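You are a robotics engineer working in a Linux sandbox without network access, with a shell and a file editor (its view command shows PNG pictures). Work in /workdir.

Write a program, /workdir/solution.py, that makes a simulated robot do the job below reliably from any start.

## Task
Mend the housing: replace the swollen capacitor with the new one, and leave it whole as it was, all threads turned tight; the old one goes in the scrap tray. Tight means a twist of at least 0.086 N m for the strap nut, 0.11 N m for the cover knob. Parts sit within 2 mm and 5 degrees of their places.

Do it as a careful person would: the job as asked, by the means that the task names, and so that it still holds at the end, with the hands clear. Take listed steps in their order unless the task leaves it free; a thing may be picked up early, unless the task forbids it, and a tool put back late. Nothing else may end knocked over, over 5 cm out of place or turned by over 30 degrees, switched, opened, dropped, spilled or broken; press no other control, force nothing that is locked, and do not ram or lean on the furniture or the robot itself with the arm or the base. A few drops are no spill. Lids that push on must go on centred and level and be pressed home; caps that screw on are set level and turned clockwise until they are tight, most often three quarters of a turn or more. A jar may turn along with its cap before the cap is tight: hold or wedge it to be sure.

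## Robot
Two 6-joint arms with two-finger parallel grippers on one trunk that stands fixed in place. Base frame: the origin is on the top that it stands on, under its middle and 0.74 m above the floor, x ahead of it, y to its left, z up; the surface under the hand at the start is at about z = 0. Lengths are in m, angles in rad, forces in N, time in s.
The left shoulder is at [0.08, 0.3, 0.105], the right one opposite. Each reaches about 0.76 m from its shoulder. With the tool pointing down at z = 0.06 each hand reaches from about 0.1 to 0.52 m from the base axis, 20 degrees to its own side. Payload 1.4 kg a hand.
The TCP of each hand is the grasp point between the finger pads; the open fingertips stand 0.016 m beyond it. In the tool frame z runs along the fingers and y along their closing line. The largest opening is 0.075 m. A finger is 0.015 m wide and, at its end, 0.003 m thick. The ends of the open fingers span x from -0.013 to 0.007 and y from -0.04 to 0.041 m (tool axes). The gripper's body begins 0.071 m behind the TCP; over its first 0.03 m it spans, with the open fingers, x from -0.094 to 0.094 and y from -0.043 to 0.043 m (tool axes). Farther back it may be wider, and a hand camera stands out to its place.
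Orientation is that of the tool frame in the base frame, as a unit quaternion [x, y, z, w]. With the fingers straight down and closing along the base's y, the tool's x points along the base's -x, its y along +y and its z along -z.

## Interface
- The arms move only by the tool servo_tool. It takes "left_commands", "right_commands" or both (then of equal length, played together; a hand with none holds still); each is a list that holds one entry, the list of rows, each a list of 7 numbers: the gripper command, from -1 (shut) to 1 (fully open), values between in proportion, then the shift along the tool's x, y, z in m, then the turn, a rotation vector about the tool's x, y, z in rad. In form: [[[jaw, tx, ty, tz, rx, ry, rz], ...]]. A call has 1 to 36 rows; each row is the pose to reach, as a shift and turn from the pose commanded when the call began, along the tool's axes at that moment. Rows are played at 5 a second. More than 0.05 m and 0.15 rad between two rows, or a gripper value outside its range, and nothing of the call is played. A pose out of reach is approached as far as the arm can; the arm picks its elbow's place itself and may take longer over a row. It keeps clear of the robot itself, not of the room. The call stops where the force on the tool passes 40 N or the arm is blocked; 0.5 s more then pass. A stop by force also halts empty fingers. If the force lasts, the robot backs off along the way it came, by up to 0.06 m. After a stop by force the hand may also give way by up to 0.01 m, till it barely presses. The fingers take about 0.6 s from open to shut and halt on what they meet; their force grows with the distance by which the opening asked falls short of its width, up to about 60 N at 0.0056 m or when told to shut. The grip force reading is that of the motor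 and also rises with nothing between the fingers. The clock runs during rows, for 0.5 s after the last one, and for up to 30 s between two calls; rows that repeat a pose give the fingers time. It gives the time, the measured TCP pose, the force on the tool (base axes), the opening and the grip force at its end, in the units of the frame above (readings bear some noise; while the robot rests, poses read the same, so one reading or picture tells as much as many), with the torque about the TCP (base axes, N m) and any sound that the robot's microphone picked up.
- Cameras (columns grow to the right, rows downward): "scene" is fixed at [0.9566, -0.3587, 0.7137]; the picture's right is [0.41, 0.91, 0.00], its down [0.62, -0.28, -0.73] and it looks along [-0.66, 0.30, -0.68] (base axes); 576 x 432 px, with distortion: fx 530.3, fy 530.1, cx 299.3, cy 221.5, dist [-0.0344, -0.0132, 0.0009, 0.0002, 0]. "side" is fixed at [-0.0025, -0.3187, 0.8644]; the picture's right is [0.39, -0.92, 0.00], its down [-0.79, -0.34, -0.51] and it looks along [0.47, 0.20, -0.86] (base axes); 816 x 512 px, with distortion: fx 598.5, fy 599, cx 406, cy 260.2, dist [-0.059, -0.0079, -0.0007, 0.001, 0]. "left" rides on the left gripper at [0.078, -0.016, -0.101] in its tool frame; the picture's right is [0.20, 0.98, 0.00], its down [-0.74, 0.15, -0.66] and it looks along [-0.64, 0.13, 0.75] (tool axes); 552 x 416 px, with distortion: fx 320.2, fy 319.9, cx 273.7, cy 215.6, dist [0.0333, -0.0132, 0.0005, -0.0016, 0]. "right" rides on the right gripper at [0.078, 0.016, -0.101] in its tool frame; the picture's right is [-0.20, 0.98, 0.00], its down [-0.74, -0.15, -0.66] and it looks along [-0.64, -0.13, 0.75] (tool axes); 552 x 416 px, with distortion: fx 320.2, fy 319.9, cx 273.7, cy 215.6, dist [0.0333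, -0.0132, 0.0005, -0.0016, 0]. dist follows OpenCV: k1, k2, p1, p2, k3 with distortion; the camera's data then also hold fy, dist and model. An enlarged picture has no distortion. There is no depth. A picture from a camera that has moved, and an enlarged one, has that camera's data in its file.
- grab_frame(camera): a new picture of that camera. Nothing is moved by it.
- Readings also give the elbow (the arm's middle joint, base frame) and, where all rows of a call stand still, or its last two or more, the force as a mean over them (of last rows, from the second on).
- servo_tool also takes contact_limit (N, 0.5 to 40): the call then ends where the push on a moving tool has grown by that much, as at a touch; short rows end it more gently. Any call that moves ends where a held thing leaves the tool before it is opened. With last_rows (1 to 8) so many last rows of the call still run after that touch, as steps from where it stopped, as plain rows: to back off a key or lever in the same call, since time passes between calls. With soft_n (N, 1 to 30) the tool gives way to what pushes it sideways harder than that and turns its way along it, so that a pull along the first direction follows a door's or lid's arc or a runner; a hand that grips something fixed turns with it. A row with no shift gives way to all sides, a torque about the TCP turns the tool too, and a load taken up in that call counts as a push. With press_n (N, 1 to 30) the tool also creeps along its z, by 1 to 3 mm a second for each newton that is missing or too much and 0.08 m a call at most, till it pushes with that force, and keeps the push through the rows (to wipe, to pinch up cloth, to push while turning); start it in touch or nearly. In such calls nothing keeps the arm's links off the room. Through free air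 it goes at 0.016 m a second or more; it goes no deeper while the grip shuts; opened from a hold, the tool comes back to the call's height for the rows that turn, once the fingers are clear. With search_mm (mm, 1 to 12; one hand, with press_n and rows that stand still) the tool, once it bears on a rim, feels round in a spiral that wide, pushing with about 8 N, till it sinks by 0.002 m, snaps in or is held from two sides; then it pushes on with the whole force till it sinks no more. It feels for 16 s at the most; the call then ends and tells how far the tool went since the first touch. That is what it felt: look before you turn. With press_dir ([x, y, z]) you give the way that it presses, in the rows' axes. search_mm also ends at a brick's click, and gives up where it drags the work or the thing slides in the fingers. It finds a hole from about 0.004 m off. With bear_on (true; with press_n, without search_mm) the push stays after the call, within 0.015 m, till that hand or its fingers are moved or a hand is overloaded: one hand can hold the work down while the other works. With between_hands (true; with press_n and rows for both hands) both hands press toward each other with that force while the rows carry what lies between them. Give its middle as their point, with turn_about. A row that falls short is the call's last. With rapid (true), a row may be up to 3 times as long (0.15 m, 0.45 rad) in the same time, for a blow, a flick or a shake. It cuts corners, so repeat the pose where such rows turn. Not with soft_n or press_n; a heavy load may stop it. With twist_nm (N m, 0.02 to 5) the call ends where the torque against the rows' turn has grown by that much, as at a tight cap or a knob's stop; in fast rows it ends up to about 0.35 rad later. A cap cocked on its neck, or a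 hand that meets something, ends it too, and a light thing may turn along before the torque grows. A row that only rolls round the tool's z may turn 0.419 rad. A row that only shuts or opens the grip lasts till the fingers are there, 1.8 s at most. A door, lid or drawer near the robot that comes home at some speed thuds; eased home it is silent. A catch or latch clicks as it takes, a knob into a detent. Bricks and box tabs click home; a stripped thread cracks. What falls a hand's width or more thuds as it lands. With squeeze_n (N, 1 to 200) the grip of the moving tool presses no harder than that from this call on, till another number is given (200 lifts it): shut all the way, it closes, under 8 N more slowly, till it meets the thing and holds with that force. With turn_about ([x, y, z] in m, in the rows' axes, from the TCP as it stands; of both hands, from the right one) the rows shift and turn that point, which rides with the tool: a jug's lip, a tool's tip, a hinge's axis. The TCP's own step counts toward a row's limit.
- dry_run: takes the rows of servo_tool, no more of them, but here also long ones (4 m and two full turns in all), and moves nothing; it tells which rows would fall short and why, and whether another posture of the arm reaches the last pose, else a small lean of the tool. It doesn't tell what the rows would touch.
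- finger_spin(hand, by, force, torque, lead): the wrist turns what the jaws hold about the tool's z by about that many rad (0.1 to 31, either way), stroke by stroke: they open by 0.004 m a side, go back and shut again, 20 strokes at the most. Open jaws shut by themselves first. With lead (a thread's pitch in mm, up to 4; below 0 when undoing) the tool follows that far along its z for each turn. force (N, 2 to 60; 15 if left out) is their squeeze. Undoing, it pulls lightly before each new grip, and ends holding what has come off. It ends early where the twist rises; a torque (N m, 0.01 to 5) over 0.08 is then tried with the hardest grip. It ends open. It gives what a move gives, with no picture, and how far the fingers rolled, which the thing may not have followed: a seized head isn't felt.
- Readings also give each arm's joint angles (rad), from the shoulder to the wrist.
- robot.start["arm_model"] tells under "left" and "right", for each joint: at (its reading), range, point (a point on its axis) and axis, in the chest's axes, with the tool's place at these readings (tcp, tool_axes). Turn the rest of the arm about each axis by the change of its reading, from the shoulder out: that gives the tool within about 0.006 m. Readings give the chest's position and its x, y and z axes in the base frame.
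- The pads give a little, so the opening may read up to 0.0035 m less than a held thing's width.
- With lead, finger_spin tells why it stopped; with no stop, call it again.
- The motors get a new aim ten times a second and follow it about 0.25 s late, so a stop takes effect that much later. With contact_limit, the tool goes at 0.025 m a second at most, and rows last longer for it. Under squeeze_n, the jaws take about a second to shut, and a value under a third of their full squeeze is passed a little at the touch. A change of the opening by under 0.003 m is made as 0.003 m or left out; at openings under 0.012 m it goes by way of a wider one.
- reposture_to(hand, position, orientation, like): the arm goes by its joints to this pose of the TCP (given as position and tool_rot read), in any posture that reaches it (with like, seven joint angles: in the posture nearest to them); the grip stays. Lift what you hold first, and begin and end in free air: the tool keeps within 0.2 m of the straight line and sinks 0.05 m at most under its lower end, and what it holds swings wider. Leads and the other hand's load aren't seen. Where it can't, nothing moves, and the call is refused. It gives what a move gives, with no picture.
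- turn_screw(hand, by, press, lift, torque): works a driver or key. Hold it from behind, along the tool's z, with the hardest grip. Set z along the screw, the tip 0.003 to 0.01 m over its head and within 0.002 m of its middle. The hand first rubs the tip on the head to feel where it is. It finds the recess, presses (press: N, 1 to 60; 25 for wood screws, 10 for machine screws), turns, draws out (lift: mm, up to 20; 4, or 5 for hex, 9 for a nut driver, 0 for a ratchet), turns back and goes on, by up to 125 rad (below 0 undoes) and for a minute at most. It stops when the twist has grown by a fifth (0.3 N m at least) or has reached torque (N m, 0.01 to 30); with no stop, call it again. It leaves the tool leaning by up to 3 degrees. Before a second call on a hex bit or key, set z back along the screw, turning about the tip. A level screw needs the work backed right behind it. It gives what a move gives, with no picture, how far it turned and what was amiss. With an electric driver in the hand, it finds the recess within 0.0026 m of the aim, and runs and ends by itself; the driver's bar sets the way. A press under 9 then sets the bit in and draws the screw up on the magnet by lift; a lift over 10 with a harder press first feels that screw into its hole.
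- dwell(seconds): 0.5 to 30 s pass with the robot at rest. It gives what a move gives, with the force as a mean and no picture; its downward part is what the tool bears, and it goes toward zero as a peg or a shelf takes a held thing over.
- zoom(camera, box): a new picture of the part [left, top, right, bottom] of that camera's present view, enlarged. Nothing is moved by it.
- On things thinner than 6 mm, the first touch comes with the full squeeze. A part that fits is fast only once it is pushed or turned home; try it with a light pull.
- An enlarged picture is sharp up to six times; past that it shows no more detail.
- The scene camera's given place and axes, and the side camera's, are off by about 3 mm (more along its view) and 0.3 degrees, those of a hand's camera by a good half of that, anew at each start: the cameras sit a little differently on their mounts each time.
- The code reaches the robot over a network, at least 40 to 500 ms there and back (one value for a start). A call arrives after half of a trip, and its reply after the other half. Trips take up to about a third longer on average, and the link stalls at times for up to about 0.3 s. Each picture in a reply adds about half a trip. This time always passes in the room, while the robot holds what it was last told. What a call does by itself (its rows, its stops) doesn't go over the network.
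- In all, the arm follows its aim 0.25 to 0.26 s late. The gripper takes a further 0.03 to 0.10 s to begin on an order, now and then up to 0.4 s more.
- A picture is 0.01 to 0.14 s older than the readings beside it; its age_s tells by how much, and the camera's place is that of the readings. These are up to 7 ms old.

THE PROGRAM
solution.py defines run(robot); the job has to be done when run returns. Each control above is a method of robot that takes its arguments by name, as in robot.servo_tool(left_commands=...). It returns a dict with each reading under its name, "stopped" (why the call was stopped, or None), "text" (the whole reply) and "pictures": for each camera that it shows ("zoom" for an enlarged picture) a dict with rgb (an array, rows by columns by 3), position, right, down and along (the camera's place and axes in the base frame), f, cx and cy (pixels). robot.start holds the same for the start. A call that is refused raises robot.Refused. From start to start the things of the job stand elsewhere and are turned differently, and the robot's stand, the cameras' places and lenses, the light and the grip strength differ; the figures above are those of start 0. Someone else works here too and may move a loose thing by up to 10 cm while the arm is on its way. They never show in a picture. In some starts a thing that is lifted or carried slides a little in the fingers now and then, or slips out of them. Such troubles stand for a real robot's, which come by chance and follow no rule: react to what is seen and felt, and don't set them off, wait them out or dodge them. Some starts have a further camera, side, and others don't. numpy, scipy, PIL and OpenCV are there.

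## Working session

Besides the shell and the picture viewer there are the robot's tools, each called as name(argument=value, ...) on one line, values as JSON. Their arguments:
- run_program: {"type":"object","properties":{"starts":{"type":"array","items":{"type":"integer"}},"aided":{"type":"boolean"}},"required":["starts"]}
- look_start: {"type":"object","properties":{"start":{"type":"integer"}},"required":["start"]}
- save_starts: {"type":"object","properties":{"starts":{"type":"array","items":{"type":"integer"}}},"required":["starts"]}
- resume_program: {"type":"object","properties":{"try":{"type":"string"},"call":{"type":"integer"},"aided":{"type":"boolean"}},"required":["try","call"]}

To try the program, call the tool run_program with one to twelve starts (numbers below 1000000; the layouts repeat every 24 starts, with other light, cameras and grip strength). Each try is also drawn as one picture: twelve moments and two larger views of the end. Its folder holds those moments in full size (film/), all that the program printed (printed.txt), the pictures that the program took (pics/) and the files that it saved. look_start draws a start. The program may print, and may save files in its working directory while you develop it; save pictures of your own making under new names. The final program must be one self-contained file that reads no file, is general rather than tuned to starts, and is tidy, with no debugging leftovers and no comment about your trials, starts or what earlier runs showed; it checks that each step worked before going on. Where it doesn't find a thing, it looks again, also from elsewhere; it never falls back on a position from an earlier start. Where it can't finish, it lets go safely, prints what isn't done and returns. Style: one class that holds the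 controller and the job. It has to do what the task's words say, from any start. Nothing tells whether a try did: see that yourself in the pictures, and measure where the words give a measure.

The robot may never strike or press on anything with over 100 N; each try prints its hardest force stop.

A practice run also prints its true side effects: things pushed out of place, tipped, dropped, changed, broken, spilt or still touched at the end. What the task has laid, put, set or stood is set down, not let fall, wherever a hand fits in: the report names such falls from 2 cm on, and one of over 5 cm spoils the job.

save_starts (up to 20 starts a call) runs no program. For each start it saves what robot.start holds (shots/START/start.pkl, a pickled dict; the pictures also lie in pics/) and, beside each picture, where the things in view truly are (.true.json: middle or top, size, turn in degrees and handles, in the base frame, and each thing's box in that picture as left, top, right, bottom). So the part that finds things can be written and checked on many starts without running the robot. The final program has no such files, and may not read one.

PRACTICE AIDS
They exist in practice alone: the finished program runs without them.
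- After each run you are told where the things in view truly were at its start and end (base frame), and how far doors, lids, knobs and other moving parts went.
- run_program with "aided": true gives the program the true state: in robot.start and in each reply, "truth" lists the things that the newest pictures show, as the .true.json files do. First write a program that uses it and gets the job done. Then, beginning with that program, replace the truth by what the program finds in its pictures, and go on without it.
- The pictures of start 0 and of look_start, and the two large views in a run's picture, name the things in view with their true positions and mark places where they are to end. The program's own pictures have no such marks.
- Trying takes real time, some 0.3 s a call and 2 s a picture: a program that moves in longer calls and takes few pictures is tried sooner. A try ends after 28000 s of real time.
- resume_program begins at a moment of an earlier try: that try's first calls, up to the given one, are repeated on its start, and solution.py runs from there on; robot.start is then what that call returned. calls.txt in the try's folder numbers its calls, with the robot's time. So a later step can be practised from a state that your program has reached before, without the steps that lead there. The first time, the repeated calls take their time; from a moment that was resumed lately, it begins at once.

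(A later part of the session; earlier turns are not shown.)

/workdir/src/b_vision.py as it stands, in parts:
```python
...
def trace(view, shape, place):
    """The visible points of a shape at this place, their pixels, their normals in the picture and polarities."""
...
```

```bash
cd /workdir; wc -l src/*.py dev/mix.py; cat mk.sh; cat tmp/tr.sh; cat tmp/r.sh; ls; df -h . | tail -1
```

```text
   165 src/a_geom.py
   321 src/b_vision.py
   111 src/c_world.py
   238 src/d_parts.py
   284 src/e_control.py
   228 src/f_plan.py
   268 src/g_find.py
   518 src/h_skills.py
   103 dev/mix.py
  2236 total
#!/bin/bash
# mk.sh dev files... -> solution.py
cd /workdir; cat src/[a-z]_*.py "$@" > solution.py; python3 -m py_compile solution.py && echo ok
# tr.sh run : condensed trace
grep -v -E 'stroke .*[0-9] $' runs/$1/trace.txt | awk '!/sight_housing  |  sight  /' | sed -e 's/  */ /g' | cut -c1-${2:-130}
# r.sh run step [last]: build for a resume
cd /workdir; echo "RESUME=('$1',$2); LAST=${3:-None}" > tmp/cfg.py; ./mk.sh dev/mix.py tmp/cfg.py $4; grep -m1 "STEP $2 " runs/$1/trace.txt
__pycache__
dev
mk.sh
pics
runs
shots
solution.py
src
start0
tmp
/dev/vda        252G  5.8G   76G   8% /
```

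```bash
cd /workdir; cat dev/mix.py
```

```text
# ---- development only
import pickle, time, traceback, glob, io, os, gzip
np.set_printoptions(precision=1, suppress=True, linewidth=170)
KINDS={k:globals()[k] for k in 'HOUSING TRAY BOARD LEAFLET COVER KNOB NUT STRAP CAPACITOR SWOLLEN'.split()}
class Pk(pickle.Pickler):
    def persistent_id(s,o): return next((k for k,v in KINDS.items() if v is o),None)
class Un(pickle.Unpickler):
    def persistent_load(s,k): return KINDS[k]
class Proxy:
    def __init__(s,robot): s.r=robot; s.start=robot.start; s.Refused=robot.Refused; s.n=0; s.truth={}
    def __getattr__(s,k):
        f=getattr(s.r,k)
        def g(**a):
            r=f(**a); s.n+=1
            for k,t in enumerate(r.get('truth') or []): s.truth[t['name']+(str(k%2) if 'nut' in t['name'] else '')]=t
            return r
        return g
FITS=[]; _fit=fit_shape
def fit_shape(views,shape,*a,**k):
    f=_fit(views,shape,*a,**k); f.view=views[0]; f.shape=shape; FITS.append(f); del FITS[:-200]; return f
TRACE=open('trace.txt','w'); LOG=open('log.pkl','wb'); LASTV=[None]
def record(*x): Pk(LOG).dump(x); LOG.flush()
class Dev(Job):
    def __init__(s,robot,resume=None):
        robot=Proxy(robot); s.first=0; s.nv=0; s.t0=time.time()
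        if resume:
            d=Un(gzip.open('/workdir/runs/%s/%d.ck'%resume,'rb')).load(); robot.start=dict(robot.start,**d.pop('start')); robot.n=d.pop('n'); vars(s).update(d); s.robot=robot; s.first=resume[1]
            for a in s.arms.values(): a.skin=hand_skin(a.mount)
            s.cells=lattice((0.15, 0), 0.7, 0.005)
        else: super().__init__(robot)
    def log(s,*a): print('%d %.0f'%(s.robot.n,s.reading['t']),*a,file=TRACE,flush=True)
    def checkpoint(s,name):
        d={k:v for k,v in vars(s).items() if k not in('robot','t0','cells')}; d['reading']={k:v for k,v in s.reading.items() if k!='pictures'}
        for a in s.arms.values(): a.lens.rgb=a.lens.image=a.lens.blind=None
        with gzip.open('%s.ck'%name,'wb',1) as f: Pk(f).dump(dict(d,start=dict(s.robot.start,pictures=dict.fromkeys(s.robot.start['pictures'])),n=s.robot.n))
    def steps(s):
        def wrap_(k,words,step):
            def f(*a):
                if s.first<=k:
                    s.first=k+1; s.checkpoint(k); s.log('== STEP',k,words,'real %.0f'%(time.time()-s.t0))
                try: return step(*a)
                except (Mishap,Unfinished) as e:
                    s.log('!!',type(e).__name__,str(e)[:90],'@','>'.join(x.name for x in traceback.extract_tb(e.__traceback__)[1:] if x.name not in('g','f'))); s.checkpoint(100+s.robot.n); raise
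            return f
        return [(w,wrap_(k,w,st),*n) for k,(w,st,*n) in enumerate(super().steps())][s.first:LAST]
    def look(s,*a,**k):
        v=super().look(*a,**k); v.n=s.nv=s.nv+1; v.call=s.robot.n; LASTV[0]=v
        d={k:x for k,x in vars(v).items() if k not in('image','rgb','blind')}
        record('view',dict(d,rgb=cv2.imencode('.png',v.rgb)[1],blind=cv2.imencode('.png',v.blind)[1],mount=s.camera_mount(),truth=s.robot.truth)); return v
    def command(s,rows,bound=False,**o):
        try: return super().command(rows,bound,**o)
        finally:
            r=s.reading; h=s.arm.side; extra=[l for l in r['text'].split('\n') if 'heard' in l or 'short' in l]
            record('call',dict(n=s.robot.n,side=h,rows=rows,o=o,tool=s.tool(),lead=s.arm.lead,housing=s.housing(),rd={k:v for k,v in r.items() if k not in('pictures','truth')}))
            if extra or r['stopped'] and 'torque grew' not in r['stopped']: s.log('   call',str(r['stopped'])[:70],*[x[-90:] for x in extra],'F',np.array(r[h+'_wrist_force']))
    def press(s,goal,depth,*a,**k):
        h=super().press(goal,depth,*a,**k); s.log('  press %.0f -> %.1f'%(depth*1e3,h*1e3),'off',difference(s.tool(),goal)[:2]*1e3,'F',s.value('wrist_force'),sys._getframe(1).f_code.co_name); return h
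    def grasp(s,t,w):
        s.log(' grasp',t.name,'lean %.0f r %.0f'%(np.arccos(-s.tool()[2,2])/DEG,s.reach(s.tool()[:3,3])*1e3))
        super().grasp(t,w); s.log('   gap %.1f/%.1f'%(s.gap()*1e3,w*1e3))
    def missed(s,t,w): s.log('   MISS gap %.1f/%.1f'%(s.gap()*1e3,w*1e3)); super().missed(t,w)
    def reach_into(s,t,aim): s.log('  reach_into'); super().reach_into(t,aim)
    def turning_range(s,t):
        r=super().turning_range(t); s.log('  range lean %.2f span %.2f'%(r[0],r[2]-r[1])); return r
    def release(s,holder,place,o):
        s.log(' release',s.held.name,holder,place[:3,3]*1e3,'tilt %.0f'%(np.arccos(min(1,place[2,2]))/DEG)); super().release(holder,place,o)
    def stroke(s,t,grip,a,b,rise,pull=0.0,*x,**k):
        r=super().stroke(t,grip,a,b,rise,pull,*x,**k); d=carry(s.tool(),TIP)-s.place_on_thread(t)-t.kind.hold*EZ
        s.log('  %s %.2f pull %.0f raised %.1f d%s gap %.1f Tz %.2f'%('stroke' if k.get('bound') else 'back',s.hand_yaw()-a,pull*1e3,t.raised*1e3,d*1e3,s.gap()*1e3,s.value('wrist_torque')[2]),'STOP' if r else '')
        return r
import sys
def traced(name,what):
    def g(s,*a,**k):
        t=s.things['housing'] if what=='housing' else s.held if what=='held' else a[0] if what=='arg' else None
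        FITS.clear(); P=(t.local if what=='held' else s.place(t)) if t else None; r='raised'
        try: r=getattr(Job,name)(s,*a,**k); return r
        finally:
            out=''; v=LASTV[0]
            if t: Q=t.local if what=='held' else s.place(t); d=difference(Q,P); out='%s d%s r%s'%(t.name,d[:3]*1e3,d[3:]/DEG)
            F=[f for f in FITS if f.view.rgb is v.rgb]
            if F:
                f=next((f for f in F if t and np.allclose(f.place[:3,3],t.local[:3,3])),None) or max(F[-(3 if name=='sight_seated' else 12):],key=lambda f:f.support)
                im=v.rgb.copy(); im[v.blind>0]=(im[v.blind>0]*.7+[40,0,40]).astype(np.uint8)
                for u in trace(f.view,f.shape,f.place)[1]: cv2.circle(im,tuple(np.round(u*16).astype(int)),16,(0,255,0),-1,cv2.LINE_AA,4)
                cv2.imwrite('v%03d.jpg'%v.n,im[...,::-1]); out+=' sup %.2f n%d v%d'%(f.support,f.count,v.n)
            if t: record('sight',dict(fn=name,name=t.name,kind=t.kind,prior=P,after=Q,v=v.n,square=getattr(t,'square',None)))
            if what in('arg','housing'):
                m=s.middle(t); c=[x for n,x in s.robot.truth.items() if 'centre' in x and {'old':'swollen','housing':'brown'}.get(t.name.split()[0],t.name.split()[0]) in n and not(t.name=='cover' and 'knob' in n)]
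                if c:
                    x=min(c,key=lambda x:np.linalg.norm(m-x['centre'])); out+=' err%s'%((m-x['centre'])*1e3).round()
                    if x['tilt'] or Q[2,2]<.99: out+=' tilt %.0f/%.0f'%(np.arccos(min(1,Q[2,2]))/DEG,x['tilt'])
            if what=='housing' and s.sightings: out+=' mis %.0f'%s.sightings[-1].misfit
            s.log('  '+name,'' if r is True or r is np.True_ or r is None else 'h %.1f tilt %.1f'%(r[0]*1e3,r[1]/DEG) if isinstance(r,tuple) else str(r),out); FITS.clear()
    setattr(Dev,name,g)
for n,w in(('sight_housing','housing'),('scan_housing','housing'),('sight_held','held'),('sight','arg'),('make_out','arg'),('spot','arg'),('sight_flat','arg'),('find_camera',None),('sight_seated','arg')):
    if hasattr(Job,n): traced(n,w)
RESUME=None; LAST=None
def run(robot):
    j=Dev(robot,RESUME)
    try: j.mend()
    finally: j.log('== END')
```

run_program(starts=[72,73,80,83,91,77], aided=true)

```text
start 72: the program ran to its end; ended at 1040 s after 589 calls; force stops 0; side effects: none; picture: runs/033_start72/film.png
truly, at the start (base frame, m): brown switch housing middle [0.392, -0.092, 0.049], turned -34.0 degrees; housing cover middle [0.392, -0.092, 0.052], turned -34.0 degrees; new capacitor middle [0.641, -0.089, 0.021], turned -41.0 degrees; cover knob middle [0.392, -0.092, 0.097], turned -34.0 degrees; scrap top [0.198, -0.075, 0.004], turned 10.0 degrees; switch housing leaflet middle [0.487, 0.143, 0.133], turned -5.0 degrees; scrap tray middle [0.198, -0.075, 0.015], turned 10.0 degrees; spares board middle [0.686, -0.095, 0.01], turned 22.0 degrees
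truly, at the end (base frame, m): brown switch housing middle [0.391, -0.092, 0.049], turned -34.0 degrees; housing cover middle [0.392, -0.092, 0.052], turned -35.0 degrees; new capacitor middle [0.374, -0.118, 0.037], turned -33.0 degrees; cover knob middle [0.391, -0.092, 0.097], turned 71.0 degrees; swollen capacitor middle [0.197, -0.079, 0.023], turned -31.0 degrees; scrap top [0.198, -0.075, 0.004], turned 10.0 degrees; switch housing leaflet middle [0.487, 0.143, 0.133], turned -5.0 degrees; scrap tray middle [0.198, -0.075, 0.015], turned 10.0 degrees
The capacitor is replaced and the housing is closed and tight.

start 73: the program ran to its end; ended at 2511 s after 1381 calls; force stops 0; side effects: none; picture: runs/033_start73/film.png
truly, at the start (base frame, m): brown switch housing middle [0.389, 0.142, 0.049], turned 165.0 degrees; housing cover middle [0.389, 0.142, 0.052], turned 165.0 degrees; new capacitor middle [0.177, 0.089, 0.021], turned 120.0 degrees; cover knob middle [0.389, 0.142, 0.097], turned 165.0 degrees; scrap top [0.641, 0.111, 0.004], turned 171.0 degrees; switch housing leaflet middle [0.493, -0.099, 0.133], turned 179.0 degrees; scrap tray middle [0.641, 0.111, 0.015], turned 171.0 degrees; spares board middle [0.187, 0.046, 0.01], turned -158.0 degrees
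truly, at the end (base frame, m): brown switch housing middle [0.389, 0.143, 0.049], turned 165.0 degrees; housing cover middle [0.389, 0.143, 0.052], turned 176.0 degrees; new capacitor middle [0.398, 0.172, 0.037], turned -15.0 degrees; cover knob middle [0.389, 0.143, 0.097], turned -83.0 degrees; swollen capacitor middle [0.599, 0.117, 0.014], turned -94.0 degrees; scrap top [0.641, 0.111, 0.004], turned 171.0 degrees; switch housing leaflet middle [0.493, -0.099, 0.133], turned 179.0 degrees; spares board middle [0.187, 0.046, 0.01], turned -158.0 degrees; scrap tray middle [0.641, 0.111, 0.015], turned 171.0 degrees
Trying again: the new capacitor did not sit right.
Trying again: the new capacitor did not sit right.
Trying again: the strap does not go onto its seat.
Trying again: there is no clear way for the arm.
Trying again: the strap did not come to rest on the table.
Trying again: the strap did not come to rest on the table.
Trying again: the cover does not go onto its seat.
Trying again: the cover does not go onto its seat.
Trying again: the cover does not go onto its seat.
Trying again: the knob is not where it was.
The capacitor is replaced and the housing is closed and tight.

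start 80: the program ran to its end; ended at 266 s after 208 calls; force stops 0; side effects: none; picture: runs/033_start80/film.png
truly, at the start (base frame, m): brown switch housing middle [0.205, 0.049, 0.049], turned 166.0 degrees; housing cover middle [0.205, 0.049, 0.052], turned 166.0 degrees; new capacitor middle [-0.107, 0.168, 0.023], turned 86.0 degrees; cover knob middle [0.205, 0.049, 0.097], turned 166.0 degrees; scrap top [0.261, -0.209, 0.004], turned 122.0 degrees; scrap tray middle [0.261, -0.209, 0.015], turned 122.0 degrees; motor cover board middle [0.134, -0.304, -0.198], turned 135.0 degrees
truly, at the end (base frame, m): brown switch housing middle [0.205, 0.049, 0.049], turned 166.0 degrees; housing cover middle [0.205, 0.049, 0.052], turned 166.0 degrees; new capacitor middle [-0.107, 0.168, 0.023], turned 86.0 degrees; cover knob middle [0.205, 0.049, 0.097], turned 166.0 degrees; scrap top [0.261, -0.209, 0.004], turned 122.0 degrees; spares board middle [-0.139, 0.166, 0.01], turned 110.0 degrees; switch housing leaflet middle [-0.184, -0.096, 0.133], turned 140.0 degrees
Trying again: the fingers missed the new capacitor.
Trying again: the fingers missed the new capacitor.
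Trying again: the fingers missed the new capacitor.
Trying again: the fingers missed the new capacitor.
Trying again: the fingers missed the new capacitor.
Trying again: the fingers missed the new capacitor.
Trying again: the fingers missed the new capacitor.
Trying again: the fingers missed the new capacitor.
Stopped: the fingers missed the new capacitor. Not done: stand the new capacitor ready; take the knob off; take the cover off; take the nut 1 off; take the nut 2 off; take the strap off; put the old capacitor in the tray; fit the new capacitor; fit the strap; fit the nut 2; fit the nut 1; fit the cover; fit the knob; clear the hands.

start 83: the program ran to its end; ended at 1408 s after 726 calls; force stops 0; side effects: none; picture: runs/033_start83/film.png
truly, at the start (base frame, m): brown switch housing middle [0.22, -0.014, 0.049], turned -82.0 degrees; housing cover middle [0.22, -0.014, 0.052], turned -82.0 degrees; new capacitor middle [0.278, -0.196, 0.021], turned 25.0 degrees; cover knob middle [0.22, -0.014, 0.097], turned -82.0 degrees; scrap top [0.248, 0.389, 0.004], turned -89.0 degrees; scrap tray middle [0.248, 0.389, 0.015], turned -89.0 degrees; spares board middle [0.232, -0.196, 0.01], turned -93.0 degrees; switch housing leaflet middle [0.445, 0.042, 0.133], turned -85.0 degrees; teal t-shirt middle [0.26, -0.621, 0.002], its own corners (two of the hem, then the upper outer ends) [[0.078, -0.881, 0.002], [0.442, -0.881, 0.003], [0.534, -0.494, 0.003], [-0.014, -0.494, 0.003]], the middle of its top edge [0.26, -0.397, 0.002], 100% lying open
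truly, at the end (base frame, m): brown switch housing middle [0.219, -0.014, 0.049], turned -82.0 degrees; capacitor strap middle [0.189, -0.018, 0.062], turned -82.0 degrees; housing cover middle [0.219, -0.014, 0.052], turned -83.0 degrees; new capacitor middle [0.189, -0.019, 0.037], turned -82.0 degrees; strap nut middle [0.184, 0.012, 0.064], turned -39.0 degrees; strap nut middle [0.193, -0.049, 0.064], turned 23.0 degrees; cover knob middle [0.219, -0.014, 0.097], turned -17.0 degrees; swollen capacitor middle [0.249, 0.386, 0.023], turned -64.0 degrees; scrap top [0.248, 0.389, 0.004], turned -89.0 degrees; switch housing leaflet middle [0.445, 0.042, 0.133], turned -85.0 degrees; spares board middle [0.232, -0.196, 0.01], turned -93.0 degrees; scrap tray middle [0.248, 0.389, 0.015], turned -89.0 degrees; teal t-shirt middle [0.26, -0.621, 0.002], its own corners (two of the hem, then the upper outer ends) [[0.078, -0.881, 0.002], [0.442, -0.881, 0.003], [0.534, -0.494, 0.003], [-0.014, -0.494, 0.003]], the middle of its top edge [0.26, -0.397, 0.002], 100% lying open
Trying again: a move was cut short: stopped in row 14 (left hand): the held thing left the tool; the commanded pose is now the measured one.
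Trying again: a move was cut short: stopped in row 1 (left hand): the held thing left the tool; the commanded pose is now the measured one.
Trying again: the nut 1 is not where it was.
The capacitor is replaced and the housing is closed and tight.

start 91: the program ran to its end; ended at 1102 s after 622 calls; force stops 0; side effects: none; picture: runs/033_start91/film.png
truly, at the start (base frame, m): brown switch housing middle [0.405, -0.245, 0.049], turned 20.0 degrees; housing cover middle [0.405, -0.245, 0.052], turned 20.0 degrees; new capacitor middle [0.712, -0.16, 0.014], turned -166.0 degrees; cover knob middle [0.405, -0.245, 0.097], turned 20.0 degrees; scrap top [0.209, -0.091, 0.004], turned -27.0 degrees; switch housing leaflet middle [0.467, 0.148, 0.133], turned 13.0 degrees; scrap tray middle [0.209, -0.091, 0.015], turned -27.0 degrees; spares board middle [0.657, -0.094, 0.01], turned 16.0 degrees
truly, at the end (base frame, m): brown switch housing middle [0.405, -0.245, 0.049], turned 20.0 degrees; housing cover middle [0.405, -0.245, 0.052], turned 23.0 degrees; new capacitor middle [0.416, -0.274, 0.037], turned -161.0 degrees; cover knob middle [0.405, -0.245, 0.097], turned 149.0 degrees; swollen capacitor middle [0.206, -0.093, 0.023], turned -34.0 degrees; scrap top [0.209, -0.091, 0.004], turned -27.0 degrees; switch housing leaflet middle [0.467, 0.148, 0.133], turned 13.0 degrees; scrap tray middle [0.209, -0.091, 0.015], turned -27.0 degrees; spares board middle [0.657, -0.094, 0.01], turned 16.0 degrees
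The capacitor is replaced and the housing is closed and tight.

start 77: the program ran to its end; ended at 1310 s after 668 calls; force stops 0; side effects: none; picture: runs/033_start77/film.png
truly, at the start (base frame, m): brown switch housing middle [0.4, 0.244, 0.049], turned -154.0 degrees; housing cover middle [0.4, 0.244, 0.052], turned -154.0 degrees; new capacitor middle [0.129, 0.097, 0.021], turned -90.0 degrees; cover knob middle [0.4, 0.244, 0.097], turned -154.0 degrees; scrap top [0.69, 0.108, 0.004], turned 164.0 degrees; switch housing leaflet middle [0.509, -0.142, 0.133], turned -174.0 degrees; spares board middle [0.145, 0.061, 0.01], turned -164.0 degrees; scrap tray middle [0.69, 0.108, 0.015], turned 164.0 degrees
truly, at the end (base frame, m): brown switch housing middle [0.399, 0.245, 0.049], turned -153.0 degrees; housing cover middle [0.399, 0.245, 0.052], turned -154.0 degrees; new capacitor middle [0.386, 0.273, 0.037], turned -153.0 degrees; cover knob middle [0.399, 0.245, 0.097], turned -131.0 degrees; swollen capacitor middle [0.685, 0.107, 0.014], turned -107.0 degrees; scrap top [0.69, 0.108, 0.004], turned 164.0 degrees; switch housing leaflet middle [0.509, -0.142, 0.133], turned -174.0 degrees; spares board middle [0.145, 0.061, 0.01], turned -164.0 degrees
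The capacitor is replaced and the housing is closed and tight.
```

```bash
cd /workdir; cat > tmp/tr.sh <<'E'
# tr.sh run : condensed trace
grep -v -E '(stroke|back) .*[0-9] $' runs/$1/trace.txt | awk '!/sight_housing  |  sight  |press .*(reach_into|set_down)|reach_into$/' | sed -e 's/  */ /g' | cut -c1-${2:-130}
E
head -60 runs/033_start80/trace.txt | sed -e 's/  */ /g' | cut -c1-170; ls runs/033_start80 | head -80 | tr '\n' ' '
```

```text
0 0 == STEP 0 find the things real 0
2 0 == STEP 1 choose an arm real 14
3 11 == STEP 2 measure the housing real 18
6 14 find_camera sup 1.00 n84 v1
7 14 sight_housing housing d[-1.2 -1.2 0. ] r[0. 0. 0.] sup 0.96 n138 v2 err[-2. -0. -1.] mis 0
9 17 sight_housing housing d[0.1 0.2 0. ] r[ 0. 0. -0.1] sup 0.96 n139 v3 err[-2. -0. -1.] mis 1
11 22 sight_housing housing d[-0.5 0.4 0. ] r[ 0. 0. -0.] sup 0.97 n139 v4 err[-2. 0. -1.] mis 0
13 24 sight_housing housing d[ 0.3 -0.2 0. ] r[0. 0. 0.1] sup 0.96 n135 v5 err[-2. 0. -1.] mis 1
13 24 == STEP 3 stand the new capacitor ready real 30
18 35 sight_flat board d[14.7 0. 0. ] r[ -0. -0. -178.3] sup 0.79 n266 v6 err[-5. -2. 0.]
19 35 make_out new capacitor d[-17.4 4. 25.2] r[76.3 72.1 64.5] sup 0.97 n136 v7 err[-6. -1. -0.] tilt 97/97
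19 35 spot new capacitor d[-17.4 4. 25.2] r[76.3 72.1 64.5] err[-6. -1. -0.] tilt 97/97
21 42 call None rm can: row 18 (row 18: the arm would meet the robot's body; short by 0.004 m and 0.0 rad) F [-0.6 -0.3 2.3]
22 42 sight new capacitor d[ 0.5 -0.5 -1.1] r[-0.1 -0.5 0.5] sup 1.00 n102 v8 err[-5. -1. -1.] tilt 97/97
25 44 sight new capacitor d[ 0.1 -0.2 0.2] r[-0.1 -0. 0.1] sup 1.00 n102 v9 err[-5. -1. -1.] tilt 97/97
33 52 grasp new capacitor lean 56 r 197
34 54 MISS gap 0.0/37.5
36 56 !! Mishap the fingers missed the new capacitor @ prepare>stand_up>pick>grasp>grasp>missed>missed
42 64 sight_flat board d[-0.4 0.8 0. ] r[0. 0. 0.2] sup 0.79 n261 v10 err[-5. -1. 0.]
43 64 make_out new capacitor d[0.2 0.7 0.5] r[ 0.1 0.7 -0.6] sup 0.97 n136 v11 err[-5. -1. -1.] tilt 97/97
43 64 spot new capacitor d[0.2 0.7 0.5] r[ 0.1 0.7 -0.6] err[-5. -1. -1.] tilt 97/97
47 72 sight new capacitor d[-0.2 -0.8 -0.9] r[-0.1 -0.6 0.5] sup 1.00 n102 v12 err[-5. -1. -1.] tilt 97/97
51 75 sight new capacitor d[ 0.1 0.2 -0.1] r[-0. -0.1 0. ] sup 1.00 n102 v13 err[-5. -1. -1.] tilt 97/97
59 83 grasp new capacitor lean 56 r 195
60 85 MISS gap 0.0/37.5
62 87 !! Mishap the fingers missed the new capacitor @ prepare>stand_up>pick>grasp>grasp>missed>missed
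68 95 sight_flat board d[1.2 0.2 0. ] r[0. 0. 0.1] sup 0.78 n262 v14 err[-4. -1. 0.]
69 95 make_out new capacitor d[0.9 0.5 0.8] r[ 0.1 0.6 -0.4] sup 0.97 n136 v15 err[-4. -1. -1.] tilt 97/97
69 95 spot new capacitor d[0.9 0.5 0.8] r[ 0.1 0.6 -0.4] err[-4. -1. -1.] tilt 97/97
71 102 call None rm can: row 18 (row 18: the arm would meet the robot's body; short by 0.004 m and 0.0 rad) F [ 0.5 3. -0.6]
72 102 sight new capacitor d[-1.4 -0.1 -1.2] r[-0.1 -0.4 0.1] sup 1.00 n102 v16 err[-5. -1. -2.] tilt 97/97
75 104 sight new capacitor d[ 0.3 -0.2 0.2] r[-0. 0. 0.1] sup 1.00 n102 v17 err[-5. -1. -2.] tilt 97/97
83 112 grasp new capacitor lean 56 r 195
84 114 MISS gap 0.0/37.5
86 116 !! Mishap the fingers missed the new capacitor @ prepare>stand_up>pick>grasp>grasp>missed>missed
92 124 sight_flat board d[-0.1 -0.1 0. ] r[ 0. 0. 179.8] sup 0.77 n263 v18 err[-4. -1. 0.]
93 124 make_out new capacitor d[1. 0.3 0.8] r[ 0. 0.3 -0.2] sup 0.97 n136 v19 err[-4. -1. -1.] tilt 97/97
93 124 spot new capacitor d[1. 0.3 0.8] r[ 0. 0.3 -0.2] err[-4. -1. -1.] tilt 97/97
95 132 call None rm can: row 18 (row 18: the arm would meet the robot's body; short by 0.005 m and 0.0 rad) F [-1.1 0.5 -0.2]
96 132 sight new capacitor d[-0.4 -1. -0.9] r[-0.1 -0.3 0.3] sup 1.00 n102 v20 err[-4. -2. -2.] tilt 97/97
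99 134 sight new capacitor d[-0.2 0.5 -0. ] r[ 0. -0. -0.] sup 1.00 n102 v21 err[-5. -1. -2.] tilt 97/97
107 141 grasp new capacitor lean 56 r 197
108 143 MISS gap 0.0/37.5
110 146 !! Mishap the fingers missed the new capacitor @ prepare>stand_up>pick>grasp>grasp>missed>missed
116 153 sight_flat board d[0.3 0.2 0. ] r[0. 0. 0.2] sup 0.78 n262 v22 err[-4. -0. 0.]
117 153 make_out new capacitor d[1.2 0.1 1.1] r[ 0.2 0.5 -0.1] sup 0.98 n136 v23 err[-4. -1. -1.] tilt 97/97
117 153 spot new capacitor d[1.2 0.1 1.1] r[ 0.2 0.5 -0.1] err[-4. -1. -1.] tilt 97/97
119 161 call None rm can: row 18 (row 18: the arm would meet the robot's body; short by 0.004 m and 0.0 rad) F [-0.4 0.1 1.1]
120 161 sight new capacitor d[-1. -0.8 -1. ] r[-0.2 -0.4 0.2] sup 1.00 n102 v24 err[-5. -2. -2.] tilt 97/97
123 163 sight new capacitor d[0.1 0.2 0.1] r[-0. -0. 0.1] sup 1.00 n102 v25 err[-4. -2. -2.] tilt 97/97
131 170 grasp new capacitor lean 56 r 196
132 172 MISS gap 0.0/37.5
134 175 !! Mishap the fingers missed the new capacitor @ prepare>stand_up>pick>grasp>grasp>missed>missed
140 183 sight_flat board d[ 0.5 -0. 0. ] r[0. 0. 0.] sup 0.77 n260 v26 err[-3. -0. 0.]
141 183 make_out new capacitor d[0.8 1.4 1.1] r[ 0.2 0.3 -0.4] sup 0.97 n136 v27 err[-4. -0. -1.] tilt 97/97
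141 183 spot new capacitor d[0.8 1.4 1.1] r[ 0.2 0.3 -0.4] err[-4. -0. -1.] tilt 97/97
144 190 sight new capacitor d[-0.7 -1.4 -1.2] r[-0.3 -0.4 0.1] sup 1.00 n102 v28 err[-4. -2. -2.] tilt 97/97
147 192 sight new capacitor d[ 0.2 -0.3 -0.1] r[-0. 0.1 0.3] sup 1.00 n102 v29 err[-4. -2. -2.] tilt 97/97
155 199 grasp new capacitor lean 56 r 195
156 201 MISS gap 0.0/37.5
0.ck 1.ck 136.ck 162.ck 186.ck 2.ck 210.ck 234.ck 258.ck 282.ck 3.ck 306.ck calls.txt film film.png log.pkl pics printed.txt solution.py trace.txt v001.jpg v002.jpg v003.jpg v004.jpg v005.jpg v006.jpg v007.jpg v008.jpg v009.jpg v010.jpg v011.jpg v012.jpg v013.jpg v014.jpg v015.jpg v016.jpg v017.jpg v018.jpg v019.jpg v020.jpg v021.jpg v022.jpg v023.jpg v024.jpg v025.jpg v026.jpg v027.jpg v028.jpg v029.jpg v030.jpg v031.jpg v032.jpg v033.jpg v034.jpg v035.jpg v036.jpg v037.jpg 
```

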